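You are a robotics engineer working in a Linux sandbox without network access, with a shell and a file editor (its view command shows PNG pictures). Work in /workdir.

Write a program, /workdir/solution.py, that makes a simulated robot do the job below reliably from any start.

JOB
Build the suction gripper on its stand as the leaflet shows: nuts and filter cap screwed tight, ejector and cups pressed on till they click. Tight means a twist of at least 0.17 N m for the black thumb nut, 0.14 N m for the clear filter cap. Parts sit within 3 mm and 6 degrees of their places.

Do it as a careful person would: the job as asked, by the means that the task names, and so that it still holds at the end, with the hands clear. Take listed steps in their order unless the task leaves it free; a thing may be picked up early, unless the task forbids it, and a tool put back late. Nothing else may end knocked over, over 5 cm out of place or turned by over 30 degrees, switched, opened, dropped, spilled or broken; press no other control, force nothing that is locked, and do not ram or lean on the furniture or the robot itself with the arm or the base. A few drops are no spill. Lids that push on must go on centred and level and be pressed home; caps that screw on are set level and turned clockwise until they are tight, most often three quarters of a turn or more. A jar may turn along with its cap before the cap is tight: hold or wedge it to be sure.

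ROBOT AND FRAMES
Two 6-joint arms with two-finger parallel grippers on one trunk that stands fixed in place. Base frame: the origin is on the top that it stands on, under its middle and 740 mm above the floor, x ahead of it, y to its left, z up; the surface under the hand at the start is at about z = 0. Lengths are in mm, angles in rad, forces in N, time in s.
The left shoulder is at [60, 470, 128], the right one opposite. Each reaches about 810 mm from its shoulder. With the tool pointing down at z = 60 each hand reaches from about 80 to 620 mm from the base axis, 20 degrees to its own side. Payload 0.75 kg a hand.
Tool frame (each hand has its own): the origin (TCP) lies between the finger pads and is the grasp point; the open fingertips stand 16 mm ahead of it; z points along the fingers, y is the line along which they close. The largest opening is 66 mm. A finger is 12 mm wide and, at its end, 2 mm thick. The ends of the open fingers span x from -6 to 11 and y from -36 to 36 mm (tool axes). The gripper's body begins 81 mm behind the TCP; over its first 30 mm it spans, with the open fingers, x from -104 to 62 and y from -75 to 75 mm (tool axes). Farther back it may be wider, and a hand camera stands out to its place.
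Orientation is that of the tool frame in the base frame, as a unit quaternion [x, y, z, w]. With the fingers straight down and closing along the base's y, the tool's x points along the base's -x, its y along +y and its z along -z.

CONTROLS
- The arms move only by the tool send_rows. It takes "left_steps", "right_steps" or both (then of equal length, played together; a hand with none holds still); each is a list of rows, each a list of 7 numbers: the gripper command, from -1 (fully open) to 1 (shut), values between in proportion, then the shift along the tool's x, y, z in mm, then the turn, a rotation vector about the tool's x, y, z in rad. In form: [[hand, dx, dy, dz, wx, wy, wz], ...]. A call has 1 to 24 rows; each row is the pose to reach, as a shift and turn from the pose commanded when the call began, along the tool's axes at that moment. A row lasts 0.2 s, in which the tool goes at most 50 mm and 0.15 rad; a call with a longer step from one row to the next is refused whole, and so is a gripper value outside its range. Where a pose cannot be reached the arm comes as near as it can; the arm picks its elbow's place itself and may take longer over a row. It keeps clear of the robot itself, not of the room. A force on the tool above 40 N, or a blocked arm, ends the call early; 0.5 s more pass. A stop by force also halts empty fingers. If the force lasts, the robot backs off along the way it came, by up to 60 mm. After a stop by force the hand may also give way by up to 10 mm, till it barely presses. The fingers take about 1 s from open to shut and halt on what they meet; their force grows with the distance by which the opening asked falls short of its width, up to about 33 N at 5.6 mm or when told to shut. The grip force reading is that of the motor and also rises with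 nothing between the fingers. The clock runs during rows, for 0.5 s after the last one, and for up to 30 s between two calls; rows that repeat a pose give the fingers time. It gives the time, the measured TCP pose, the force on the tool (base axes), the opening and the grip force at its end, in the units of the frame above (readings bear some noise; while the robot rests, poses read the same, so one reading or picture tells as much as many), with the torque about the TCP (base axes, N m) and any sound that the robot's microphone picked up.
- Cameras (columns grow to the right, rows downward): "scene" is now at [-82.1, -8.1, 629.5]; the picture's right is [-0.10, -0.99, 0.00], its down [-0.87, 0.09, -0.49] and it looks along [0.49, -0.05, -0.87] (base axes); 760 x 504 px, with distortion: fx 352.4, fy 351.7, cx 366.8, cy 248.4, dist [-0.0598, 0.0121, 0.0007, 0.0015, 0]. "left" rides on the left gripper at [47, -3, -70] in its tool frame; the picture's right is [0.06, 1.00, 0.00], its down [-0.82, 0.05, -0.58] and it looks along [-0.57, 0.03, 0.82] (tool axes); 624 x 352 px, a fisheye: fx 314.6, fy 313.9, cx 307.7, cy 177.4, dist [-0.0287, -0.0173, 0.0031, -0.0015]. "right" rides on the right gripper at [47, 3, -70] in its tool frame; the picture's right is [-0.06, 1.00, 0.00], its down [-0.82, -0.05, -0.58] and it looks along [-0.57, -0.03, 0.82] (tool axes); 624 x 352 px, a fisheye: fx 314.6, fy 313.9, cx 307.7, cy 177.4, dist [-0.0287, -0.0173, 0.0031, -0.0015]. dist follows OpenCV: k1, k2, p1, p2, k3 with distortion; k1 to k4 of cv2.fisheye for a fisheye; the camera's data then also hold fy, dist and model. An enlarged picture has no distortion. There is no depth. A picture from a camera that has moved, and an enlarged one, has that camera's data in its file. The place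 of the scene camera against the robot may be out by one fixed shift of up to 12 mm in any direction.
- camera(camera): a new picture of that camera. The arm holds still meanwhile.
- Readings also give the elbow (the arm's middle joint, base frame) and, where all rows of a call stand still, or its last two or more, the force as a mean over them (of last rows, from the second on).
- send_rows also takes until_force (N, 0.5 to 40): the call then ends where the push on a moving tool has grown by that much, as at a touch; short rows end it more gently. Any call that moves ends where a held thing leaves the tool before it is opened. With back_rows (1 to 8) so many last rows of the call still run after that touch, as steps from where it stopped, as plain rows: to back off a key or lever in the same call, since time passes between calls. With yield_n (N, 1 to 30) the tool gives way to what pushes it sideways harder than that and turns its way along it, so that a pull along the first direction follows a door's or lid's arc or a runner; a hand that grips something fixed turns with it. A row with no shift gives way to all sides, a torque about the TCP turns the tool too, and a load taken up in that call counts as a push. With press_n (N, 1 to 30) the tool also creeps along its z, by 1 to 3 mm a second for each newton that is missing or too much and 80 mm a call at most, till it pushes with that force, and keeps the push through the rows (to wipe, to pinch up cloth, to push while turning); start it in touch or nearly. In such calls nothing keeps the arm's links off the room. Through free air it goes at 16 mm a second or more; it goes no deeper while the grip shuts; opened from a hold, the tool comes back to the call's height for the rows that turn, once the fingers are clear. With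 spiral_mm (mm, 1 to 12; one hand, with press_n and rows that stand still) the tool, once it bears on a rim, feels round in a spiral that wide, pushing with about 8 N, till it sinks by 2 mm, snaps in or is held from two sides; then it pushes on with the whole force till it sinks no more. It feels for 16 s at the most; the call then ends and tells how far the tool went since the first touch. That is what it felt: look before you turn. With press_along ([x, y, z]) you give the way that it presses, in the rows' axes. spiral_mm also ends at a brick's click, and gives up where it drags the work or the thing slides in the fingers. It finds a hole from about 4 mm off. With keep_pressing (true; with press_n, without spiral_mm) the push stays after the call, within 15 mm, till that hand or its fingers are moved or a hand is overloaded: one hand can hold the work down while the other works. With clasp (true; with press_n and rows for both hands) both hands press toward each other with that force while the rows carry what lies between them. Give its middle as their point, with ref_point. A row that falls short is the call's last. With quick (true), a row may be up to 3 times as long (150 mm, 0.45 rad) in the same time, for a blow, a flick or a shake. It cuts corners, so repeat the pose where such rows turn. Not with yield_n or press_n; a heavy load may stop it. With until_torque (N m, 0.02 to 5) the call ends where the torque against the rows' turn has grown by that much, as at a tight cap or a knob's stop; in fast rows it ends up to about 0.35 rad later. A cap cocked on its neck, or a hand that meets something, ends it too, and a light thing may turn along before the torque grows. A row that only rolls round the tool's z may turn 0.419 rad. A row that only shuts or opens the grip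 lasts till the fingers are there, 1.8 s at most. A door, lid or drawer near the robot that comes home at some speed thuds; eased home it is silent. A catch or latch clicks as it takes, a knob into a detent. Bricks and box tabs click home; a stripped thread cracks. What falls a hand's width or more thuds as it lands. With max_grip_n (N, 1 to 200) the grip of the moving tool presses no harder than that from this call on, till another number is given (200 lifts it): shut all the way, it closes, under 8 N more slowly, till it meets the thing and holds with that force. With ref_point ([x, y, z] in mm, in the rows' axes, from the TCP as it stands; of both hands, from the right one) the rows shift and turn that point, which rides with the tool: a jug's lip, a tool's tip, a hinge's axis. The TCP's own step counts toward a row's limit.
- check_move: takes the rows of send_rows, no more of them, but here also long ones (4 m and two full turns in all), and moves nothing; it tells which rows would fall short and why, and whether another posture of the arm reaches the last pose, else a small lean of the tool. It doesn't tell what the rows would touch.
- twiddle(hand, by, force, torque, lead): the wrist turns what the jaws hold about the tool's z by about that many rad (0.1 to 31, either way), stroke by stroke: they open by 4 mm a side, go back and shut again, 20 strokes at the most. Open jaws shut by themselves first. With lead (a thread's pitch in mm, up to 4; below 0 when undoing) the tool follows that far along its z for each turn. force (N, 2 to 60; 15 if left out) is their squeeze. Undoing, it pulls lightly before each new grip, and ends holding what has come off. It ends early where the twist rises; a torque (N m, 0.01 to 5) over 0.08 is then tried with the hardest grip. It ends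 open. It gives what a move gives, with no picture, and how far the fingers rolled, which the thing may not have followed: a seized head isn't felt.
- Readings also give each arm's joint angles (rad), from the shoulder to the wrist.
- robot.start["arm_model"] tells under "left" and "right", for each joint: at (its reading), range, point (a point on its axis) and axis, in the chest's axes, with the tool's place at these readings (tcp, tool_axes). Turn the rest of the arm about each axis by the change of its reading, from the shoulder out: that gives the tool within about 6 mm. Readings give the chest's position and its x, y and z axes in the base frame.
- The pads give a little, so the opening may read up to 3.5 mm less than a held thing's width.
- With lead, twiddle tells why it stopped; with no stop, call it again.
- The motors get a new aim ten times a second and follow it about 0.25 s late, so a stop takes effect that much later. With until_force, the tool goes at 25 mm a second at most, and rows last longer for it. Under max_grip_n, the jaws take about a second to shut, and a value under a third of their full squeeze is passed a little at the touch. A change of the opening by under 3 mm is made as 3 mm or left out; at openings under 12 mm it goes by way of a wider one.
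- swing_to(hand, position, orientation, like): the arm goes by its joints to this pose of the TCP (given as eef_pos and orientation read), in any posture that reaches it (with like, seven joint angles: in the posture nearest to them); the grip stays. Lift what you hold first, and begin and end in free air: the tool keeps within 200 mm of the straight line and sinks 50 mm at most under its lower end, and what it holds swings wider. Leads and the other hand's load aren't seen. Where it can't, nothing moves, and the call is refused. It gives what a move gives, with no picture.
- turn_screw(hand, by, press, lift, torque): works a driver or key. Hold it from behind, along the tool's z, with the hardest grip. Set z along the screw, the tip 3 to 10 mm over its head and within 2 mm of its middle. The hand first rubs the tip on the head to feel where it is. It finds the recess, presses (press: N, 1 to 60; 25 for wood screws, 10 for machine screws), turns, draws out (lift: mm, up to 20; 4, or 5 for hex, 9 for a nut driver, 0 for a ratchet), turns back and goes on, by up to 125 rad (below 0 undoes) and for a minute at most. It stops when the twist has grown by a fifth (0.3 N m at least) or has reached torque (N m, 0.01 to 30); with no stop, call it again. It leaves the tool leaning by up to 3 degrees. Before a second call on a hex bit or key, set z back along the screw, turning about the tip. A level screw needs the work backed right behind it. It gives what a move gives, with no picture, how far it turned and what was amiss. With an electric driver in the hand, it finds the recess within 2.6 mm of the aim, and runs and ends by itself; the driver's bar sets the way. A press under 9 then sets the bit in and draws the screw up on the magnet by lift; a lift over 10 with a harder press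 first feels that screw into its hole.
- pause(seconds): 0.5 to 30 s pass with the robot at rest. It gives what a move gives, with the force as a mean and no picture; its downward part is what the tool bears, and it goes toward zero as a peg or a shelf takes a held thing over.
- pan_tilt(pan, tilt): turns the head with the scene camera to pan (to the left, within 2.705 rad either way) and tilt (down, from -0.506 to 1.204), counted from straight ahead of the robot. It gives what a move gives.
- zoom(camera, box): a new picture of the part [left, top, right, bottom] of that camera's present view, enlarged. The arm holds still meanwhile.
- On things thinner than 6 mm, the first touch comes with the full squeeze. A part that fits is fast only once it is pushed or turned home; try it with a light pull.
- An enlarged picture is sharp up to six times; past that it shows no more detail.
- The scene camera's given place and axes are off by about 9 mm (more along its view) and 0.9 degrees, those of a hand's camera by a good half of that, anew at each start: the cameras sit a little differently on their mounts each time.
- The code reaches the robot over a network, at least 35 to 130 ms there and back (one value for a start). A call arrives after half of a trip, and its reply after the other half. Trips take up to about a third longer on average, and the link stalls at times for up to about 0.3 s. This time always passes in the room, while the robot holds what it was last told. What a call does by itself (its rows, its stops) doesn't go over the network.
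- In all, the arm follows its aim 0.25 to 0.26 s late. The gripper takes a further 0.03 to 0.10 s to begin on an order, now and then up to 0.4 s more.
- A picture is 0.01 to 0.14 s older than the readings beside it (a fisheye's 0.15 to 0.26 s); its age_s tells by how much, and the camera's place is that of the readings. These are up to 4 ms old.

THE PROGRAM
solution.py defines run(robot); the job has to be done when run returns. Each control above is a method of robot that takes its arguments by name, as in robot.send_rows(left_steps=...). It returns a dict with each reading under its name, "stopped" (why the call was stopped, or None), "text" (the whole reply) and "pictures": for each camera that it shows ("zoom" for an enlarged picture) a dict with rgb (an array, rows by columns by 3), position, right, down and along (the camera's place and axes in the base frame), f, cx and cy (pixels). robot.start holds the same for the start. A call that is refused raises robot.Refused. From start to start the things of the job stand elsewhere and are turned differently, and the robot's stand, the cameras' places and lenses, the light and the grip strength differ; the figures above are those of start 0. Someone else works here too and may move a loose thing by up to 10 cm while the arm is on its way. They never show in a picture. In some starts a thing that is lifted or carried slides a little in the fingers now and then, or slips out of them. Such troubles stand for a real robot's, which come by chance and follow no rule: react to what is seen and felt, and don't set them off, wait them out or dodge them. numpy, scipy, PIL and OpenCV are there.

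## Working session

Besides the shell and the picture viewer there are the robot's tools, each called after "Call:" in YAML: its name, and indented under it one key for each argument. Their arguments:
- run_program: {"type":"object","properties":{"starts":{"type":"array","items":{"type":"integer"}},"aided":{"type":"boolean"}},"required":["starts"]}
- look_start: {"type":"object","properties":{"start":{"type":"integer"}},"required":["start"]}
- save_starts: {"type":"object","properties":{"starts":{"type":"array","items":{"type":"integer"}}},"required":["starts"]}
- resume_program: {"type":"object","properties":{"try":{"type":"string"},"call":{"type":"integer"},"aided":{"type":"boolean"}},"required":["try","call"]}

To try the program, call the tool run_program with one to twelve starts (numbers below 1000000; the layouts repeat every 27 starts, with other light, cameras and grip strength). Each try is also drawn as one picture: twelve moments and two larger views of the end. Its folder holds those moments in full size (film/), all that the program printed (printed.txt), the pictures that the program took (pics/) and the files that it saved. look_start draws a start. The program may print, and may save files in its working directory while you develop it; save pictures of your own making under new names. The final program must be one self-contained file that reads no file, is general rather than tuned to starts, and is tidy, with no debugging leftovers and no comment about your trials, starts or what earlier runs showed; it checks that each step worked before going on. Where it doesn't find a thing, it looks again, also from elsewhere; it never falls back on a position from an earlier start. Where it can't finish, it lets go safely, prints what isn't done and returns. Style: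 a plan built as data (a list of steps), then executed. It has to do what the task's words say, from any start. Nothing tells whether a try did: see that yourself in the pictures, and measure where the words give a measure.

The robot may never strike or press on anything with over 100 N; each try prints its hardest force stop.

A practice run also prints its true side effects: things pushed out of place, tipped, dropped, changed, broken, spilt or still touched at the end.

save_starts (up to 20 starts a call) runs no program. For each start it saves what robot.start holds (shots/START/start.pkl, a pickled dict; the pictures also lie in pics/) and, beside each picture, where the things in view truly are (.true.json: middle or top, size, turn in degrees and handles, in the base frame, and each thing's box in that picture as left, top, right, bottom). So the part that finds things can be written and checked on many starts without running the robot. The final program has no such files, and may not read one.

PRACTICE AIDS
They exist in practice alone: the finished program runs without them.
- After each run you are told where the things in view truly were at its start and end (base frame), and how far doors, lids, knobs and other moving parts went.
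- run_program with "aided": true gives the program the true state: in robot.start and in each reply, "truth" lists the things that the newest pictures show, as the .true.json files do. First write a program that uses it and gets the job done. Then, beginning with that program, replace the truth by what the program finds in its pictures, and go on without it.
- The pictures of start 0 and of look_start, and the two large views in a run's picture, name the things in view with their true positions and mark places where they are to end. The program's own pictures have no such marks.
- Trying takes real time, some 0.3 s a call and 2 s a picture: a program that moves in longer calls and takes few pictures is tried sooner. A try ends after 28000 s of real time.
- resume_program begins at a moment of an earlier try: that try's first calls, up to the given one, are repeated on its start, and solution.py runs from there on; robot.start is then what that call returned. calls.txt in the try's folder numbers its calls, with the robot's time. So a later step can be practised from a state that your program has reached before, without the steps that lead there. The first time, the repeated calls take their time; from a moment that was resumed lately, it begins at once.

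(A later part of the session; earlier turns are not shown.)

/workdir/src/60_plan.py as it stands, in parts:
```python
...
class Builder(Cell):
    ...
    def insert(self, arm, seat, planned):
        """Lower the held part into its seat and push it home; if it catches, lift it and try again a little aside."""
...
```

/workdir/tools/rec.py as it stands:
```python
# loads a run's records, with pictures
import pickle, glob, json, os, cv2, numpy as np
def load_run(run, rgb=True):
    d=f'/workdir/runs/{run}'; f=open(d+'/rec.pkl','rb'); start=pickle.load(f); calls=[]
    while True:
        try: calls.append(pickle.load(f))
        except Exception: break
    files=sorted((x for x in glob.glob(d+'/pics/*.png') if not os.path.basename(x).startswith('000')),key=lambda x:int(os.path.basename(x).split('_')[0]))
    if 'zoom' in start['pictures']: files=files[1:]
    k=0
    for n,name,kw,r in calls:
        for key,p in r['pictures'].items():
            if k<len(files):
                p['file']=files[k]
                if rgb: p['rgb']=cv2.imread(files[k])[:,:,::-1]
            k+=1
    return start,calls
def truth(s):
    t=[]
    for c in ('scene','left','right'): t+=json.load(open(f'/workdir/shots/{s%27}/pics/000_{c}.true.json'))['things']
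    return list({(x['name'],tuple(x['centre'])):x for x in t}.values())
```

Call:
run_program:
  starts: [27,29,30,31,33,34,35,36,37,38,39,40]
  aided: true

```text
start 27: the program ran to its end; ended at 1568 s after 853 calls; force stops 0; side effects: none; picture: runs/031_start27/film.png
truly, at the start (base frame, mm): blue manifold middle [228.0, 283.0, 23.0], turned -70.0 degrees; keeper plate middle [372.0, 337.0, 16.0], turned -95.0 degrees; white filter middle [394.0, -463.0, 11.0], turned 176.0 degrees; brass plunger middle [378.0, -38.0, 28.0], turned 132.0 degrees; brass plunger middle [69.0, -18.0, 28.0], turned -166.0 degrees; brass plunger middle [410.0, -103.0, 28.0], turned -139.0 degrees; brass plunger middle [275.0, -398.0, 28.0], turned -137.0 degrees; black thumb nut middle [186.0, -165.0, 8.0], turned 23.0 degrees; black thumb nut middle [204.0, -49.0, 8.0], turned 32.0 degrees; clear filter cap middle [470.0, -174.0, 18.0], turned 10.0 degrees; vacuum ejector middle [95.0, -278.0, 9.0], turned -141.0 degrees; red suction cup middle [201.0, -1.0, 10.0], turned 153.0 degrees; red suction cup middle [331.0, -416.0, 10.0], turned 6.0 degrees; red suction cup middle [213.0, -123.0, 10.0], turned -35.0 degrees; red suction cup middle [159.0, -59.0, 10.0], turned -91.0 degrees; keeper rest middle [372.0, 337.0, 6.0], turned -95.0 degrees
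truly, at the end (base frame, mm): blue manifold middle [295.0, 29.0, 51.0], turned -90.0 degrees; keeper plate middle [295.0, 71.0, 55.0], turned 90.0 degrees; white filter middle [295.0, -72.0, 67.0], turned 113.0 degrees; brass plunger middle [279.0, 47.0, 64.0], turned 14.0 degrees; brass plunger middle [279.0, 97.0, 64.0], turned 59.0 degrees; black thumb nut middle [295.0, 11.0, 66.0], turned 138.0 degrees; black thumb nut middle [294.0, 133.0, 67.0], turned -87.0 degrees; clear filter cap middle [295.0, -72.0, 66.0], turned -73.0 degrees; vacuum ejector middle [295.0, -30.0, 68.0], turned -89.0 degrees; red suction cup middle [279.0, 46.0, 96.0], turned 163.0 degrees; red suction cup middle [310.0, 47.0, 95.0], turned -22.0 degrees; red suction cup middle [278.0, 97.0, 96.0], turned 170.0 degrees; red suction cup middle [310.0, 97.0, 96.0], turned 17.0 degrees; keeper rest middle [372.0, 337.0, 6.0], turned -95.0 degrees; fittings holder middle [380.0, -260.0, 7.0], turned -90.0 degrees; plunger holder middle [260.0, -260.0, 9.0], turned -90.0 degrees
The suction gripper is built.

start 29: the program ran to its end; ended at 1220 s after 717 calls; force stops 0; side effects: none; picture: runs/031_start29/film.png
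truly, at the start (base frame, mm): blue manifold middle [205.0, 237.0, 23.0], turned -123.0 degrees; keeper plate middle [361.0, 252.0, 16.0], turned -91.0 degrees; white filter middle [331.0, -327.0, 11.0], turned -151.0 degrees; brass plunger middle [527.0, -183.0, 28.0], turned 82.0 degrees; brass plunger middle [489.0, -262.0, 28.0], turned -53.0 degrees; brass plunger middle [123.0, -64.0, 28.0], turned 3.0 degrees; brass plunger middle [217.0, -125.0, 28.0], turned 92.0 degrees; black thumb nut middle [211.0, -70.0, 8.0], turned -160.0 degrees; black thumb nut middle [442.0, -314.0, 8.0], turned -13.0 degrees; clear filter cap middle [376.0, -187.0, 32.0], turned -92.0 degrees; vacuum ejector middle [243.0, -410.0, 9.0], turned 43.0 degrees; red suction cup middle [176.0, -200.0, 10.0], turned 85.0 degrees; red suction cup middle [385.0, -65.0, 10.0], turned 62.0 degrees; red suction cup middle [181.0, -16.0, 10.0], turned -35.0 degrees; red suction cup middle [280.0, 38.0, 22.0], turned 172.0 degrees; fittings holder middle [380.0, -260.0, 7.0], turned -90.0 degrees
truly, at the end (base frame, mm): blue manifold middle [295.0, 28.0, 51.0], turned -90.0 degrees; keeper plate middle [295.0, 71.0, 55.0], turned 90.0 degrees; white filter middle [295.0, -72.0, 67.0], turned -138.0 degrees; brass plunger middle [279.0, 46.0, 64.0], turned -22.0 degrees; brass plunger middle [311.0, 46.0, 64.0], turned -144.0 degrees; brass plunger middle [311.0, 96.0, 64.0], turned -24.0 degrees; brass plunger middle [279.0, 96.0, 64.0], turned -178.0 degrees; black thumb nut middle [295.0, 132.0, 67.0], turned 96.0 degrees; black thumb nut middle [295.0, 10.0, 66.0], turned 29.0 degrees; clear filter cap middle [295.0, -73.0, 66.0], turned -177.0 degrees; vacuum ejector middle [295.0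, -30.0, 68.0], turned -89.0 degrees; red suction cup middle [279.0, 46.0, 95.0], turned -169.0 degrees; red suction cup middle [311.0, 46.0, 96.0], turned 69.0 degrees; red suction cup middle [311.0, 96.0, 96.0], turned -70.0 degrees; red suction cup middle [279.0, 96.0, 95.0], turned 170.0 degrees; fittings holder middle [380.0, -260.0, 7.0], turned -90.0 degrees
The suction gripper is built.

start 30: the program ran to its end; ended at 1547 s after 953 calls; force stops 0; side effects: none; picture: runs/031_start30/film.png
truly, at the start (base frame, mm): blue manifold middle [75.0, 235.0, 23.0], turned -104.0 degrees; keeper plate middle [227.0, 306.0, 16.0], turned -127.0 degrees; white filter middle [330.0, -162.0, 11.0], turned 82.0 degrees; brass plunger middle [95.0, -42.0, 28.0], turned -163.0 degrees; brass plunger middle [395.0, -218.0, 28.0], turned -71.0 degrees; brass plunger middle [46.0, -66.0, 28.0], turned 167.0 degrees; brass plunger middle [297.0, -463.0, 28.0], turned -155.0 degrees; black thumb nut middle [272.0, -187.0, 8.0], turned -147.0 degrees; black thumb nut middle [382.0, -459.0, 8.0], turned 170.0 degrees; clear filter cap middle [348.0, -21.0, 18.0], turned 131.0 degrees; vacuum ejector middle [85.0, -302.0, 9.0], turned -20.0 degrees; red suction cup middle [130.0, -138.0, 10.0], turned 104.0 degrees; red suction cup middle [286.0, -355.0, 10.0], turned -11.0 degrees; red suction cup middle [187.0, -176.0, 10.0], turned 40.0 degrees; red suction cup middle [333.0, -416.0, 24.0], turned 24.0 degrees; fittings holder middle [330.0, -310.0, 7.0], turned -90.0 degrees
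truly, at the end (base frame, mm): blue manifold middle [245.0, -22.0, 51.0], turned -90.0 degrees; keeper plate middle [244.0, 21.0, 55.0], turned 90.0 degrees; white filter middle [245.0, -122.0, 67.0], turned -7.0 degrees; brass plunger middle [261.0, 46.0, 64.0], turned 71.0 degrees; brass plunger middle [229.0, -4.0, 64.0], turned 78.0 degrees; brass plunger middle [229.0, 46.0, 64.0], turned 26.0 degrees; black thumb nut middle [245.0, -40.0, 67.0], turned 14.0 degrees; black thumb nut middle [245.0, 82.0, 66.0], turned 151.0 degrees; clear filter cap middle [245.0, -123.0, 66.0], turned 137.0 degrees; vacuum ejector middle [244.0, -81.0, 69.0], turned -89.0 degrees; red suction cup middle [229.0, -4.0, 95.0], turned -175.0 degrees; red suction cup middle [261.0, -3.0, 96.0], turned 130.0 degrees; red suction cup middle [261.0, 46.0, 96.0], turned 62.0 degrees; red suction cup middle [229.0, 46.0, 95.0], turned -170.0 degrees; fittings holder middle [331.0, -309.0, 7.0], turned -89.0 degrees; plunger holder middle [210.0, -310.0, 9.0], turned -90.0 degrees
press in the ejector: the fingers didn't close on the ejector as they should
press in the ejector: the fingers didn't close on the ejector as they should
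press in the ejector: the fingers didn't close on the ejector as they should
press in the ejector: the fingers didn't close on the ejector as they should
press in the ejector: the fingers didn't close on the ejector as they should
press in the ejector: the fingers didn't close on the ejector as they should
The suction gripper is built.

start 31: the program ran to its end; ended at 1336 s after 786 calls; force stops 1, the hardest at 46 N; side effects: none; picture: runs/031_start31/film.png
truly, at the start (base frame, mm): blue manifold middle [6.0, 293.0, 23.0], turned -12.0 degrees; keeper plate middle [286.0, 254.0, 16.0], turned -98.0 degrees; white filter middle [112.0, -12.0, 11.0], turned 108.0 degrees; brass plunger middle [400.0, -214.0, 28.0], turned 48.0 degrees; brass plunger middle [41.0, -127.0, 28.0], turned -128.0 degrees; brass plunger middle [-47.0, -129.0, 28.0], turned -140.0 degrees; brass plunger middle [487.0, -175.0, 28.0], turned -180.0 degrees; black thumb nut middle [96.0, -92.0, 8.0], turned 123.0 degrees; black thumb nut middle [277.0, 71.0, 8.0], turned -161.0 degrees; clear filter cap middle [342.0, -326.0, 18.0], turned -40.0 degrees; vacuum ejector middle [250.0, -455.0, 9.0], turned -179.0 degrees; red suction cup middle [123.0, 117.0, 14.0], turned -150.0 degrees; red suction cup middle [339.0, -419.0, 10.0], turned -180.0 degrees; red suction cup middle [259.0, 8.0, 10.0], turned -68.0 degrees; red suction cup middle [223.0, -222.0, 10.0], turned 112.0 degrees; keeper rest middle [286.0, 254.0, 6.0], turned -98.0 degrees
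truly, at the end (base frame, mm): blue manifold middle [195.0, 29.0, 51.0], turned -90.0 degrees; keeper plate middle [195.0, 71.0, 55.0], turned 90.0 degrees; white filter middle [195.0, -72.0, 67.0], turned 81.0 degrees; brass plunger middle [211.0, 96.0, 64.0], turned -37.0 degrees; brass plunger middle [179.0, 96.0, 64.0], turned -124.0 degrees; brass plunger middle [179.0, 46.0, 64.0], turned -46.0 degrees; black thumb nut middle [195.0, 11.0, 66.0], turned 42.0 degrees; black thumb nut middle [195.0, 133.0, 66.0], turned -81.0 degrees; clear filter cap middle [195.0, -72.0, 66.0], turned 129.0 degrees; vacuum ejector middle [195.0, -30.0, 68.0], turned -90.0 degrees; red suction cup middle [210.0, 47.0, 96.0], turned -27.0 degrees; red suction cup middle [179.0, 96.0, 95.0], turned -146.0 degrees; red suction cup middle [211.0, 96.0, 96.0], turned 29.0 degrees; red suction cup middle [179.0, 46.0, 96.0], turned -26.0 degrees; fittings holder middle [280.0, -260.0, 7.0], turned -90.0 degrees; keeper rest middle [285.0, 254.0, 6.0], turned -98.0 degrees
The suction gripper is built.

start 33: the program ran to its end; ended at 1473 s after 877 calls; force stops 0; side effects: none; picture: runs/031_start33/film.png
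truly, at the start (base frame, mm): blue manifold middle [130.0, 223.0, 23.0], turned 70.0 degrees; keeper plate middle [295.0, 326.0, 16.0], turned -106.0 degrees; white filter middle [191.0, -65.0, 11.0], turned -107.0 degrees; brass plunger middle [133.0, 22.0, 28.0], turned -77.0 degrees; brass plunger middle [215.0, 11.0, 28.0], turned 40.0 degrees; brass plunger middle [151.0, -328.0, 28.0], turned 45.0 degrees; brass plunger middle [231.0, -425.0, 28.0], turned 175.0 degrees; black thumb nut middle [307.0, -6.0, 20.0], turned -72.0 degrees; black thumb nut middle [475.0, -263.0, 8.0], turned 36.0 degrees; clear filter cap middle [194.0, -214.0, 18.0], turned -105.0 degrees; vacuum ejector middle [527.0, -132.0, 9.0], turned -30.0 degrees; red suction cup middle [323.0, -287.0, 10.0], turned 10.0 degrees; red suction cup middle [203.0, -121.0, 10.0], turned 1.0 degrees; red suction cup middle [403.0, -442.0, 10.0], turned -126.0 degrees; red suction cup middle [314.0, -130.0, 10.0], turned -105.0 degrees; leaflet middle [532.0, 188.0, 133.0], turned -83.0 degrees
truly, at the end (base frame, mm): blue manifold middle [295.0, 29.0, 51.0], turned -90.0 degrees; keeper plate middle [295.0, 71.0, 55.0], turned 89.0 degrees; white filter middle [295.0, -72.0, 67.0], turned -168.0 degrees; brass plunger middle [311.0, 46.0, 64.0], turned 132.0 degrees; brass plunger middle [311.0, 96.0, 64.0], turned -11.0 degrees; brass plunger middle [279.0, 47.0, 64.0], turned 165.0 degrees; brass plunger middle [279.0, 97.0, 64.0], turned -13.0 degrees; black thumb nut middle [296.0, 133.0, 66.0], turned -29.0 degrees; black thumb nut middle [295.0, 11.0, 67.0], turned 47.0 degrees; clear filter cap middle [295.0, -72.0, 66.0], turned -102.0 degrees; vacuum ejector middle [294.0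, -31.0, 68.0], turned -89.0 degrees; red suction cup middle [312.0, 46.0, 96.0], turned -103.0 degrees; red suction cup middle [312.0, 96.0, 96.0], turned -55.0 degrees; red suction cup middle [279.0, 97.0, 96.0], turned -165.0 degrees; red suction cup middle [279.0, 47.0, 95.0], turned -148.0 degrees; keeper rest middle [295.0, 326.0, 6.0], turned -106.0 degrees
The suction gripper is built.

start 34: the program ran to its end; ended at 2237 s after 1482 calls; force stops 0; side effects: none; picture: runs/031_start34/film.png
truly, at the start (base frame, mm): blue manifold middle [88.0, 183.0, 23.0], turned 151.0 degrees; keeper plate middle [391.0, 290.0, 16.0], turned -69.0 degrees; white filter middle [182.0, -79.0, 11.0], turned -149.0 degrees; brass plunger middle [139.0, 57.0, 28.0], turned -162.0 degrees; brass plunger middle [458.0, -327.0, 28.0], turned 71.0 degrees; brass plunger middle [420.0, -55.0, 28.0], turned 132.0 degrees; brass plunger middle [218.0, -156.0, 28.0], turned 125.0 degrees; black thumb nut middle [414.0, 15.0, 8.0], turned -167.0 degrees; black thumb nut middle [325.0, -318.0, 22.0], turned -9.0 degrees; clear filter cap middle [172.0, -216.0, 18.0], turned -17.0 degrees; vacuum ejector middle [159.0, -5.0, 9.0], turned -170.0 degrees; red suction cup middle [382.0, -90.0, 10.0], turned -75.0 degrees; red suction cup middle [190.0, 65.0, 10.0], turned 74.0 degrees; red suction cup middle [304.0, -434.0, 10.0], turned -20.0 degrees; red suction cup middle [141.0, -347.0, 10.0], turned 166.0 degrees; leaflet middle [570.0, 72.0, 133.0], turned -93.0 degrees
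truly, at the end (base frame, mm): blue manifold middle [289.0, 12.0, 51.0], turned -57.0 degrees; keeper plate middle [265.0, 47.0, 55.0], turned 123.0 degrees; white filter middle [169.0, -108.0, 11.0], turned -166.0 degrees; brass plunger middle [265.0, 77.0, 64.0], turned 37.0 degrees; brass plunger middle [293.0, 36.0, 64.0], turned 59.0 degrees; brass plunger middle [238.0, 60.0, 64.0], turned -148.0 degrees; brass plunger middle [266.0, 18.0, 64.0], turned -125.0 degrees; black thumb nut middle [232.0, 99.0, 66.0], turned 134.0 degrees; black thumb nut middle [299.0, -3.0, 66.0], turned 171.0 degrees; clear filter cap middle [172.0, -216.0, 18.0], turned -17.0 degrees; vacuum ejector middle [159.0, -5.0, 9.0], turned -170.0 degrees; red suction cup middle [382.0, -90.0, 10.0], turned -75.0 degrees; red suction cup middle [168.0, 31.0, 10.0], turned 91.0 degrees; red suction cup middle [304.0, -434.0, 10.0], turned -20.0 degrees; red suction cup middle [141.0, -347.0, 10.0], turned 166.0 degrees; fittings holder middle [366.0, -279.0, 7.0], turned -106.0 degrees
put on the filter: the filter doesn't go into its seat
put on the filter: the filter doesn't go into its seat
put on the filter: the filter doesn't go into its seat
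put on the filter: the filter doesn't go into its seat
put on the filter: the filter doesn't go into its seat
put on the filter: the filter doesn't go into its seat
put on the filter: the filter slipped out of the fingers
put on the filter: the filter doesn't go into its seat
Not done: put on the filter; set on the filter cap; screw the filter cap tight; press in the ejector; press on cup 1; press on cup 2; press on cup 3; press on cup 4; take the hands clear

start 35: the program ran to its end; ended at 3025 s after 1861 calls; force stops 1, the hardest at 43 N; side effects: none; picture: runs/031_start35/film.png
truly, at the start (base frame, mm): blue manifold middle [133.0, 245.0, 23.0], turned -82.0 degrees; keeper plate middle [330.0, 350.0, 16.0], turned -59.0 degrees; white filter middle [197.0, -39.0, 11.0], turned 69.0 degrees; brass plunger middle [463.0, -187.0, 28.0], turned 134.0 degrees; brass plunger middle [262.0, -440.0, 28.0], turned 98.0 degrees; brass plunger middle [69.0, -66.0, 28.0], turned 142.0 degrees; brass plunger middle [279.0, -133.0, 28.0], turned 162.0 degrees; black thumb nut middle [214.0, 132.0, 8.0], turned 56.0 degrees; black thumb nut middle [154.0, -31.0, 8.0], turned -127.0 degrees; clear filter cap middle [438.0, -346.0, 18.0], turned 171.0 degrees; vacuum ejector middle [395.0, -77.0, 9.0], turned 47.0 degrees; red suction cup middle [169.0, 19.0, 10.0], turned 162.0 degrees; red suction cup middle [363.0, -97.0, 14.0], turned -78.0 degrees; red suction cup middle [174.0, -379.0, 10.0], turned 35.0 degrees; red suction cup middle [186.0, -235.0, 10.0], turned -68.0 degrees; leaflet middle [560.0, 78.0, 133.0], turned -90.0 degrees
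truly, at the end (base frame, mm): blue manifold middle [386.0, -98.0, 29.0], turned -171.0 degrees; keeper plate middle [428.0, -91.0, 33.0], turned 9.0 degrees; white filter middle [287.0, -118.0, 45.0], turned -161.0 degrees; brass plunger middle [406.0, -113.0, 37.0], turned -26.0 degrees; brass plunger middle [402.0, -82.0, 45.0], turned -164.0 degrees; brass plunger middle [456.0, -105.0, 37.0], turned -25.0 degrees; brass plunger middle [450.0, -74.0, 45.0], turned -50.0 degrees; black thumb nut middle [369.0, -104.0, 44.0], turned 30.0 degrees; black thumb nut middle [489.0, -85.0, 44.0], turned -148.0 degrees; clear filter cap middle [287.0, -118.0, 46.0], turned -153.0 degrees; vacuum ejector middle [73.0, 168.0, 9.0], turned -58.0 degrees; red suction cup middle [169.0, 19.0, 10.0], turned 162.0 degrees; red suction cup middle [81.0, -164.0, 10.0], turned -86.0 degrees; red suction cup middle [174.0, -379.0, 10.0], turned 35.0 degrees; red suction cup middle [186.0, -235.0, 10.0], turned -68.0 degrees; keeper rest middle [330.0, 350.0, 6.0], turned -59.0 degrees
screw the filter cap tight: the fingers didn't close on the cap as they should
set on the filter cap: the cap slipped out of the fingers
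set on the filter cap: the cap doesn't go into its seat
set on the filter cap: the cap isn't where it was
set on the filter cap: the cap isn't where it was
press in the ejector: the ejector isn't where it was
press in the ejector: the ejector doesn't go into its seat
press in the ejector: the ejector doesn't go into its seat
press in the ejector: the ejector doesn't go into its seat
press in the ejector: the ejector doesn't go into its seat
press in the ejector: the ejector doesn't go into its seat
press in the ejector: the ejector doesn't go into its seat
press in the ejector: row 1 steps farther than a row can; nothing moved
Not done: press in the ejector; press on cup 1; press on cup 2; press on cup 3; press on cup 4; take the hands clear

start 36: the program ran to its end; ended at 1492 s after 856 calls; force stops 0; side effects: none; picture: runs/031_start36/film.png
truly, at the start (base frame, mm): blue manifold middle [124.0, 278.0, 23.0], turned 171.0 degrees; keeper plate middle [324.0, 278.0, 16.0], turned -88.0 degrees; white filter middle [350.0, -95.0, 11.0], turned -20.0 degrees; brass plunger middle [165.0, 161.0, 28.0], turned 124.0 degrees; brass plunger middle [80.0, -268.0, 28.0], turned 102.0 degrees; brass plunger middle [489.0, -204.0, 28.0], turned 31.0 degrees; brass plunger middle [444.0, -206.0, 28.0], turned -112.0 degrees; black thumb nut middle [175.0, -19.0, 8.0], turned -64.0 degrees; black thumb nut middle [351.0, -417.0, 8.0], turned 167.0 degrees; clear filter cap middle [324.0, -22.0, 18.0], turned -137.0 degrees; vacuum ejector middle [517.0, -313.0, 9.0], turned -44.0 degrees; red suction cup middle [108.0, 42.0, 10.0], turned -177.0 degrees; red suction cup middle [262.0, -336.0, 10.0], turned 148.0 degrees; red suction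 cup middle [319.0, -185.0, 24.0], turned 103.0 degrees; red suction cup middle [200.0, -117.0, 10.0], turned 62.0 degrees; fittings holder middle [330.0, -260.0, 7.0], turned -90.0 degrees
truly, at the end (base frame, mm): blue manifold middle [245.0, 28.0, 51.0], turned -90.0 degrees; keeper plate middle [245.0, 72.0, 55.0], turned 90.0 degrees; white filter middle [245.0, -72.0, 67.0], turned 144.0 degrees; brass plunger middle [261.0, 97.0, 64.0], turned 48.0 degrees; brass plunger middle [229.0, 47.0, 64.0], turned 177.0 degrees; brass plunger middle [229.0, 96.0, 64.0], turned -3.0 degrees; black thumb nut middle [245.0, 132.0, 66.0], turned -131.0 degrees; black thumb nut middle [245.0, 10.0, 67.0], turned -148.0 degrees; clear filter cap middle [245.0, -73.0, 66.0], turned 153.0 degrees; vacuum ejector middle [244.0, -30.0, 69.0], turned -90.0 degrees; red suction cup middle [262.0, 47.0, 96.0], turned -22.0 degrees; red suction cup middle [229.0, 47.0, 95.0], turned -155.0 degrees; red suction cup middle [261.0, 97.0, 96.0], turned -45.0 degrees; red suction cup middle [229.0, 96.0, 95.0], turned -178.0 degrees; fittings holder middle [330.0, -260.0, 7.0], turned -90.0 degrees; keeper rest middle [322.0, 278.0, 6.0], turned -88.0 degrees
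The suction gripper is built.

start 37: the program ran to its end; ended at 1402 s after 829 calls; force stops 0; side effects: none; picture: runs/031_start37/film.png
truly, at the start (base frame, mm): blue manifold middle [125.0, 260.0, 23.0], turned -22.0 degrees; keeper plate middle [362.0, 364.0, 16.0], turned -118.0 degrees; white filter middle [173.0, -82.0, 11.0], turned 39.0 degrees; brass plunger middle [178.0, -368.0, 28.0], turned 29.0 degrees; brass plunger middle [286.0, -95.0, 32.0], turned 108.0 degrees; brass plunger middle [584.0, -385.0, 28.0], turned 30.0 degrees; brass plunger middle [348.0, -84.0, 28.0], turned 96.0 degrees; black thumb nut middle [182.0, -14.0, 8.0], turned -72.0 degrees; black thumb nut middle [163.0, -292.0, 8.0], turned 176.0 degrees; clear filter cap middle [240.0, -385.0, 18.0], turned 47.0 degrees; vacuum ejector middle [548.0, -205.0, 9.0], turned 159.0 degrees; red suction cup middle [363.0, 21.0, 10.0], turned 170.0 degrees; red suction cup middle [232.0, -115.0, 10.0], turned -5.0 degrees; red suction cup middle [320.0, -255.0, 10.0], turned -95.0 degrees; red suction cup middle [322.0, -144.0, 10.0], turned 143.0 degrees; keeper rest middle [362.0, 364.0, 6.0], turned -118.0 degrees
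truly, at the end (base frame, mm): blue manifold middle [295.0, 29.0, 51.0], turned -90.0 degrees; keeper plate middle [295.0, 71.0, 55.0], turned 90.0 degrees; white filter middle [295.0, -72.0, 67.0], turned 23.0 degrees; brass plunger middle [279.0, 46.0, 64.0], turned -179.0 degrees; brass plunger middle [311.0, 97.0, 64.0], turned 78.0 degrees; brass plunger middle [279.0, 97.0, 64.0], turned 0.0 degrees; black thumb nut middle [295.0, 133.0, 67.0], turned -13.0 degrees; black thumb nut middle [295.0, 11.0, 66.0], turned 23.0 degrees; clear filter cap middle [295.0, -72.0, 66.0], turned 167.0 degrees; vacuum ejector middle [295.0, -30.0, 68.0], turned -89.0 degrees; red suction cup middle [279.0, 97.0, 95.0], turned -136.0 degrees; red suction cup middle [311.0, 97.0, 95.0], turned 24.0 degrees; red suction cup middle [312.0, 46.0, 96.0], turned -57.0 degrees; red suction cup middle [279.0, 46.0, 95.0], turned -149.0 degrees; keeper rest middle [361.0, 364.0, 6.0], turned -117.0 degrees; fittings holder middle [380.0, -260.0, 7.0], turned -90.0 degrees
The suction gripper is built.

start 38: the program ran to its end; ended at 1885 s after 1025 calls; force stops 2, the hardest at 49 N; side effects: none; picture: runs/031_start38/film.png
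truly, at the start (base frame, mm): blue manifold middle [193.0, 309.0, 23.0], turned -95.0 degrees; keeper plate middle [346.0, 361.0, 16.0], turned -107.0 degrees; white filter middle [475.0, -376.0, 11.0], turned 101.0 degrees; brass plunger middle [196.0, 51.0, 28.0], turned -59.0 degrees; brass plunger middle [154.0, 47.0, 28.0], turned 152.0 degrees; brass plunger middle [133.0, -3.0, 28.0], turned 120.0 degrees; brass plunger middle [398.0, -11.0, 28.0], turned 58.0 degrees; black thumb nut middle [434.0, -255.0, 8.0], turned 3.0 degrees; black thumb nut middle [305.0, -439.0, 8.0], turned 89.0 degrees; clear filter cap middle [181.0, -182.0, 18.0], turned -147.0 degrees; vacuum ejector middle [326.0, -368.0, 9.0], turned 49.0 degrees; red suction cup middle [150.0, -346.0, 10.0], turned 109.0 degrees; red suction cup middle [201.0, -56.0, 10.0], turned 128.0 degrees; red suction cup middle [359.0, -64.0, 10.0], turned 119.0 degrees; red suction cup middle [343.0, -134.0, 10.0], turned 115.0 degrees; keeper rest middle [346.0, 361.0, 6.0], turned -107.0 degrees
truly, at the end (base frame, mm): blue manifold middle [295.0, 29.0, 51.0], turned -90.0 degrees; keeper plate middle [295.0, 72.0, 55.0], turned 90.0 degrees; white filter middle [295.0, -71.0, 67.0], turned 10.0 degrees; brass plunger middle [279.0, 97.0, 64.0], turned 138.0 degrees; brass plunger middle [279.0, 47.0, 64.0], turned 74.0 degrees; black thumb nut middle [295.0, 11.0, 66.0], turned 7.0 degrees; black thumb nut middle [295.0, 133.0, 66.0], turned -121.0 degrees; clear filter cap middle [295.0, -72.0, 66.0], turned 34.0 degrees; vacuum ejector middle [294.0, -30.0, 68.0], turned -90.0 degrees; red suction cup middle [278.0, 47.0, 96.0], turned -178.0 degrees; red suction cup middle [310.0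, 98.0, 95.0], turned 26.0 degrees; red suction cup middle [279.0, 97.0, 95.0], turned -178.0 degrees; red suction cup middle [311.0, 48.0, 96.0], turned 49.0 degrees; keeper rest middle [345.0, 361.0, 6.0], turned -107.0 degrees; fittings holder middle [380.0, -260.0, 7.0], turned -90.0 degrees; plunger holder middle [260.0, -260.0, 9.0], turned -90.0 degrees
screw the filter cap tight: the fingers didn't close on the cap as they should
screw the filter cap tight: the fingers didn't close on the cap as they should
The suction gripper is built.

start 39: the program ran to its end; ended at 1640 s after 915 calls; force stops 0; side effects: none; picture: runs/031_start39/film.png
truly, at the start (base frame, mm): blue manifold middle [189.0, 180.0, 23.0], turned 46.0 degrees; keeper plate middle [370.0, 222.0, 16.0], turned -63.0 degrees; white filter middle [166.0, -71.0, 11.0], turned -152.0 degrees; brass plunger middle [339.0, -26.0, 18.0], turned -20.0 degrees; brass plunger middle [232.0, -140.0, 28.0], turned 169.0 degrees; brass plunger middle [131.0, -160.0, 28.0], turned 178.0 degrees; brass plunger middle [326.0, -265.0, 28.0], turned 79.0 degrees; black thumb nut middle [403.0, -361.0, 22.0], turned 128.0 degrees; black thumb nut middle [355.0, -154.0, 22.0], turned 100.0 degrees; clear filter cap middle [390.0, -432.0, 18.0], turned -42.0 degrees; vacuum ejector middle [456.0, -247.0, 9.0], turned 165.0 degrees; red suction cup middle [450.0, -152.0, 10.0], turned -37.0 degrees; red suction cup middle [214.0, -37.0, 10.0], turned 60.0 degrees; red suction cup middle [225.0, -419.0, 10.0], turned 11.0 degrees; red suction cup middle [391.0, -266.0, 24.0], turned -36.0 degrees; leaflet middle [553.0, 103.0, 133.0], turned -86.0 degrees
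truly, at the end (base frame, mm): blue manifold middle [295.0, 28.0, 51.0], turned -90.0 degrees; keeper plate middle [295.0, 71.0, 55.0], turned -91.0 degrees; white filter middle [295.0, -72.0, 67.0], turned 88.0 degrees; brass plunger middle [312.0, 96.0, 64.0], turned 122.0 degrees; brass plunger middle [279.0, 97.0, 64.0], turned -146.0 degrees; brass plunger middle [279.0, 46.0, 64.0], turned 26.0 degrees; black thumb nut middle [295.0, 132.0, 67.0], turned 107.0 degrees; black thumb nut middle [295.0, 10.0, 66.0], turned 97.0 degrees; clear filter cap middle [295.0, -73.0, 66.0], turned -144.0 degrees; vacuum ejector middle [294.0, -31.0, 68.0], turned -91.0 degrees; red suction cup middle [279.0, 97.0, 96.0], turned 121.0 degrees; red suction cup middle [280.0, 47.0, 96.0], turned -176.0 degrees; red suction cup middle [311.0, 46.0, 96.0], turned -19.0 degrees; red suction cup middle [312.0, 96.0, 96.0], turned -30.0 degrees; fittings holder middle [380.0, -260.0, 7.0], turned -90.0 degrees; plunger holder middle [260.0, -260.0, 9.0], turned -90.0 degrees
The suction gripper is built.

start 40: the program ran to its end; ended at 2014 s after 1112 calls; force stops 27, the hardest at 47 N; side effects: none; picture: runs/031_start40/film.png
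truly, at the start (base frame, mm): blue manifold middle [183.0, 263.0, 23.0], turned 19.0 degrees; keeper plate middle [374.0, 314.0, 16.0], turned -90.0 degrees; white filter middle [385.0, -21.0, 11.0], turned -129.0 degrees; brass plunger middle [116.0, -257.0, 28.0], turned -109.0 degrees; brass plunger middle [182.0, -317.0, 28.0], turned 74.0 degrees; brass plunger middle [162.0, -22.0, 28.0], turned 80.0 degrees; brass plunger middle [71.0, -153.0, 28.0], turned -164.0 degrees; black thumb nut middle [442.0, -423.0, 8.0], turned -30.0 degrees; black thumb nut middle [354.0, 111.0, 12.0], turned 81.0 degrees; clear filter cap middle [443.0, -312.0, 18.0], turned -127.0 degrees; vacuum ejector middle [291.0, -474.0, 9.0], turned -10.0 degrees; red suction cup middle [199.0, -141.0, 10.0], turned 49.0 degrees; red suction cup middle [283.0, -375.0, 10.0], turned -160.0 degrees; red suction cup middle [345.0, -401.0, 10.0], turned -100.0 degrees; red suction cup middle [383.0, -107.0, 10.0], turned -8.0 degrees; keeper rest middle [374.0, 314.0, 6.0], turned -90.0 degrees
truly, at the end (base frame, mm): blue manifold middle [323.0, 39.0, 50.0], turned -48.0 degrees; keeper plate middle [374.0, 314.0, 16.0], turned -90.0 degrees; white filter middle [384.0, -21.0, 11.0], turned -129.0 degrees; brass plunger middle [125.0, 111.0, 7.0], turned -52.0 degrees; brass plunger middle [115.0, -168.0, 7.0], turned 47.0 degrees; brass plunger middle [290.0, 99.0, 67.0], turned 26.0 degrees; brass plunger middle [169.0, 42.0, 7.0], turned 3.0 degrees; black thumb nut middle [442.0, -423.0, 8.0], turned -30.0 degrees; black thumb nut middle [418.0, 58.0, 12.0], turned -33.0 degrees; clear filter cap middle [443.0, -312.0, 18.0], turned -127.0 degrees; vacuum ejector middle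 [291.0, -474.0, 9.0], turned -10.0 degrees; red suction cup middle [199.0, -141.0, 10.0], turned 49.0 degrees; red suction cup middle [283.0, -375.0, 10.0], turned -160.0 degrees; red suction cup middle [345.0, -401.0, 10.0], turned -100.0 degrees; red suction cup middle [383.0, -107.0, 10.0], turned -8.0 degrees; keeper rest middle [374.0, 314.0, 6.0], turned -90.0 degrees
clear the stand: the nut isn't where it was
put in plunger 1: the plunger slipped out of the fingers
put in plunger 1: the plunger doesn't go into its seat
put in plunger 1: the plunger doesn't go into its seat
put in plunger 1: the plunger doesn't go into its seat
put in plunger 1: the plunger slipped out of the fingers
put in plunger 1: the plunger doesn't go into its seat
put in plunger 1: the plunger slipped out of the fingers
put in plunger 1: the plunger doesn't go into its seat
Not done: put in plunger 1; put in plunger 2; put in plunger 3; put in plunger 4; lay on the keeper plate; set on nut 1; set on nut 2; screw nut 1 tight; screw nut 2 tight; put on the filter; set on the filter cap; screw the filter cap tight; press in the ejector; press on cup 1; press on cup 2; press on cup 3; press on cup 4; take the hands clear
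```

```bash
cd /workdir; cat > tools/truth.py <<'EOF'
# truth.py run name : prints each change of a thing's true pose
import sys; sys.path.insert(0,'/workdir/tools')
from rec import load_run
import numpy as np
s,calls=load_run(sys.argv[1],False); last=None; lo,hi=(int(x) for x in sys.argv[3:5]) if len(sys.argv)>3 else (0,9999); out=[]
for c in calls:
    for t in c[3].get('truth') or []:
        if t['name'].endswith(sys.argv[2]):
            k=np.r_[t['centre'],t['yaw'] if sys.argv[2] in('manifold','plate','ejector','holder','rest') else 0,t['tilt']]
            if last is None or abs(k-last).max()>1.5:
                if lo<=c[0]<=hi: out.append('%d:%s'%(c[0],','.join('%d'%x for x in k)))
                last=k
print(' '.join(out[:60]))
EOF
for s in 34 35 40; do echo == $s; python3 tools/truth.py 031_start$s manifold | cut -c1-900; grep -E "STEP|TROUBLE|STOPPED" runs/031_start$s/log.txt | sed -E 's/ [0-9]+s c[0-9]+\]/]/; s/STOPPED send_rows stopped//' | cut -c1-60 | head -24 | tr '\n' ';'; echo; done
```

```text
== 34
1:88,183,23,151,0 37:88,185,79,152,0 38:300,31,104,-90,1 39:296,30,94,-90,1 41:295,30,74,-90,0 43:295,29,71,-90,0 49:296,30,69,-90,0 52:295,29,71,-90,0 53:295,28,67,-90,0 54:295,28,63,-90,0 55:295,29,57,-90,0 56:295,29,53,-90,0 57:295,29,51,-90,0 475:294,32,63,-91,7 477:293,34,70,-91,12 478:294,32,63,-92,7 479:294,31,61,-91,6 487:295,30,59,-92,5 490:296,30,59,-92,7 496:297,30,59,-91,9 498:295,29,53,-90,1 501:295,28,51,-90,0 515:294,32,63,-91,7 517:292,30,73,-88,12 518:289,26,68,-84,17 519:277,27,64,-78,16 521:250,14,51,-63,13 528:250,15,57,-62,10 530:249,14,59,-60,9 531:251,14,64,-60,11 532:251,13,68,-59,12 533:254,9,79,-59,18 535:256,10,79,-58,18 537:264,19,58,-67,11 539:249,20,51,-64,14 540:249,20,49,-64,13 543:253,16,50,-64,13 547:250,17,50,-64,13 551:250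,17,52,-64,12 552:251,17,55,-64,11 553:252,17,60,-63,12 554:255,16,67,-64,16 555:257,15,71,-64,18 556:258,14,73,-63,19 559:270,12,72
[0] STEP 0 map the bench;[29] STEP 1 clear the stand;[29] STEP 2 set the manifold on the stand;[63] STEP 3 put in plunger 1;[88] STEP 4 put in plunger 2;[122] STEP 5 put in plunger 3;[148] STEP 6 put in plunger 4;[181] STEP 7 lay on the keeper plate;[222] STEP 8 set on nut 1;[247] STEP 9 set on nut 2;[279] STEP 10 screw nut 1 tight;[362]  in row 13 (left hand): the torque grew by the amount ;[369] STEP 11 screw nut 2 tight;[424]  in row 13 (right hand): the torque grew by the amount;[437] STEP 12 put on the filter;[611] TROUBLE the filter doesn't go into its seat ;[633] STEP 12 put on the filter;[775] TROUBLE the filter doesn't go into its seat ;[797] STEP 12 put on the filter;[921] TROUBLE the filter doesn't go into its seat ;[944] STEP 12 put on the filter;[1055] TROUBLE the filter doesn't go into its seat ;[1078] STEP 12 put on the filter;[1195] TROUBLE the filter doesn't go into its seat ;
== 35
1:133,245,23,-82,0 60:131,246,79,-82,0 61:293,30,92,-90,0 63:295,28,75,-90,0 66:294,28,69,-90,0 68:294,28,65,-90,0 69:295,28,63,-90,0 70:295,29,57,-90,1 71:295,29,53,-90,1 72:295,28,51,-90,0 638:308,20,77,-100,17 639:332,6,70,-119,25 641:339,11,59,-120,20 642:341,10,59,-120,20 644:342,10,57,-122,19 648:344,8,56,-123,18 652:345,9,53,-123,16 653:346,9,50,-123,15 654:346,9,48,-123,13 656:349,11,47,-123,13 659:352,8,44,-121,11 661:355,10,43,-121,11 664:358,9,43,-120,12 665:362,4,42,-122,12 670:361,0,61,-122,21 672:352,7,67,-131,25 673:354,5,60,-130,20 674:354,4,58,-130,19 676:356,5,58,-130,18 677:356,4,56,-130,18 679:356,4,54,-130,16 680:357,4,51,-130,15 681:358,5,49,-130,13 682:358,5,46,-130,12 683:360,6,46,-130,12 686:363,3,43,-128,11 688:365,4,42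,-127,11 691:368,2,42,-126,11 692:371,-2,41,-128,11 697:370,-6,60,-128,20 699:354,-5,65,-137,23 700:355,-6,59,-137,19 701:356,-7,57,-136,18 703:3
[0] STEP 0 map the bench;[29] STEP 1 clear the stand;[50] STEP 2 set the manifold on the stand;[78] STEP 3 put in plunger 1;[113] STEP 4 put in plunger 2;[149] STEP 5 put in plunger 3;[178] STEP 6 put in plunger 4;[214] STEP 7 lay on the keeper plate;[270] STEP 8 set on nut 1;[298] STEP 9 set on nut 2;[327] STEP 10 screw nut 1 tight;[380]  in row 12 (left hand): the torque grew by the amount ;[392] STEP 11 screw nut 2 tight;[496]  in row 12 (right hand): the torque grew by the amount;[511] STEP 12 put on the filter;[553] STEP 13 set on the filter cap;[587] STEP 14 screw the filter cap tight;[618] TROUBLE the fingers didn't close on the cap as they sh;[630] STEP 13 set on the filter cap;[757]  in row 9 (right hand): the held thing left the tool; ;[757] TROUBLE the cap slipped out of the fingers ;[768] STEP 13 set on the filter cap;[904] TROUBLE the cap doesn't go into its seat ;[926] STEP 13 set on the filter cap;
== 40
1:183,263,23,19,0 53:184,264,80,19,0 54:298,30,91,-90,1 56:296,29,73,-90,0 58:294,29,68,-90,0 60:296,30,69,-90,1 62:294,27,69,-89,0 66:294,29,67,-90,0 68:294,28,69,-89,0 69:294,29,64,-89,0 73:295,29,57,-90,1 75:295,29,53,-90,1 79:295,29,51,-90,0 82:293,29,67,-89,1 84:297,25,88,-90,3 85:296,26,75,-90,2 86:297,28,73,-90,1 88:294,28,69,-90,0 90:294,28,65,-90,0 91:295,29,60,-90,1 92:295,28,57,-90,1 93:295,29,52,-90,1 100:293,30,66,-90,1 102:294,23,89,-90,3 103:294,25,77,-89,1 104:294,25,72,-89,1 106:294,29,67,-90,0 107:296,28,68,-90,1 109:293,27,69,-90,1 110:295,25,72,-89,1 111:294,27,69,-89,0 114:292,28,67,-89,0 117:293,29,65,-89,1 119:293,27,62,-89,5 125:295,28,58,-90,4 126:295,28,55,-90,3 130:295,29,51,-90,0 252:293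,29,53,-90,5 256:295,29,51,-90,0 367:294,29,52,-90,3 368:295,29,51,-90,1 496:293,29,53,-90,5 498:295,29,51,-90,0 502:297,29,54,-90,6 507:297,29,54,-90,8 512:300,29,57,-90,13 51
[0] STEP 0 map the bench;[29] STEP 1 clear the stand;[33] TROUBLE the nut isn't where it was ;[45] STEP 1 clear the stand;[45] STEP 2 set the manifold on the stand;[137] STEP 3 put in plunger 1;[165]  in row 17 (left hand): the force on the tool passed i;[172]  in row 2 (left hand): the held thing left the tool; t;[172] TROUBLE the plunger slipped out of the fingers ;[184] STEP 3 put in plunger 1;[205]  in row 8 (left hand): the force on the tool passed it;[210]  in row 8 (left hand): the force on the tool passed it;[215]  in row 8 (left hand): the force on the tool passed it;[242]  in row 7 (left hand): the force on the tool passed it;[247]  in row 8 (left hand): the force on the tool passed it;[267]  in row 4 (left hand): the force on the tool passed it;[282]  in row 8 (left hand): the force on the tool passed it;[287]  in row 8 (left hand): the force on the tool passed it;[292]  in row 8 (left hand): the force on the tool passed it;[320]  in row 7 (left hand): the force on the tool passed it;[325]  in row 8 (left hand): the force on the tool passed it;[330]  in row 8 (left hand): the force on the tool passed it;[357]  in row 7 (left hand): the force on the tool passed it;[362]  in row 8 (left hand): the force on the tool passed it;
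```

```bash
cd /workdir; ls; wc -l src/*.py; ls -d 03* 02* 2>/dev/null | tail -30; cat build.sh; cat tools/lg.sh
```

```text
build.sh
exp
pics
runs
shots
solution.py
src
start0
tools
    18 src/00_head.py
    92 src/10_geometry.py
   177 src/20_solids.py
    78 src/25_drawings.py
   305 src/30_views.py
   254 src/35_things.py
   307 src/40_arm.py
   186 src/45_grips.py
   292 src/50_cell.py
   241 src/60_plan.py
   101 src/dev.py
    42 src/kin0.py
  2093 total
#!/bin/bash
# build.sh [run step]  -> development solution.py
cd /workdir
{ for f in src/[0-9][0-9]_*.py; do cat $f; echo; echo; done; if [ -n "$1" ]; then echo "_RESUME = ('$1', $2)"; else echo "_RESUME = None"; fi; cat src/dev.py; cat ${EXTRA:-/dev/null}; } > solution.py
python3 -c "import ast;ast.parse(open('/workdir/solution.py').read())" && python3 -m pyflakes solution.py 2>/dev/null | head
#!/bin/bash
# lg.sh run from to [pattern to drop]
awk -v a=$2 -v b=$3 '{n=substr($1,2)+0; if(n>=a&&n<=b)print}' /workdir/runs/$1/log.txt | grep -v -E "${4:-   settle}" | sed -E 's/ c[0-9]+\]/]/; s/\[ +/[/g; s/  +/ /g; s/-0\. /0 /g; s/ 0\. / 0 /g' | cut -c1-${W:-170}
```

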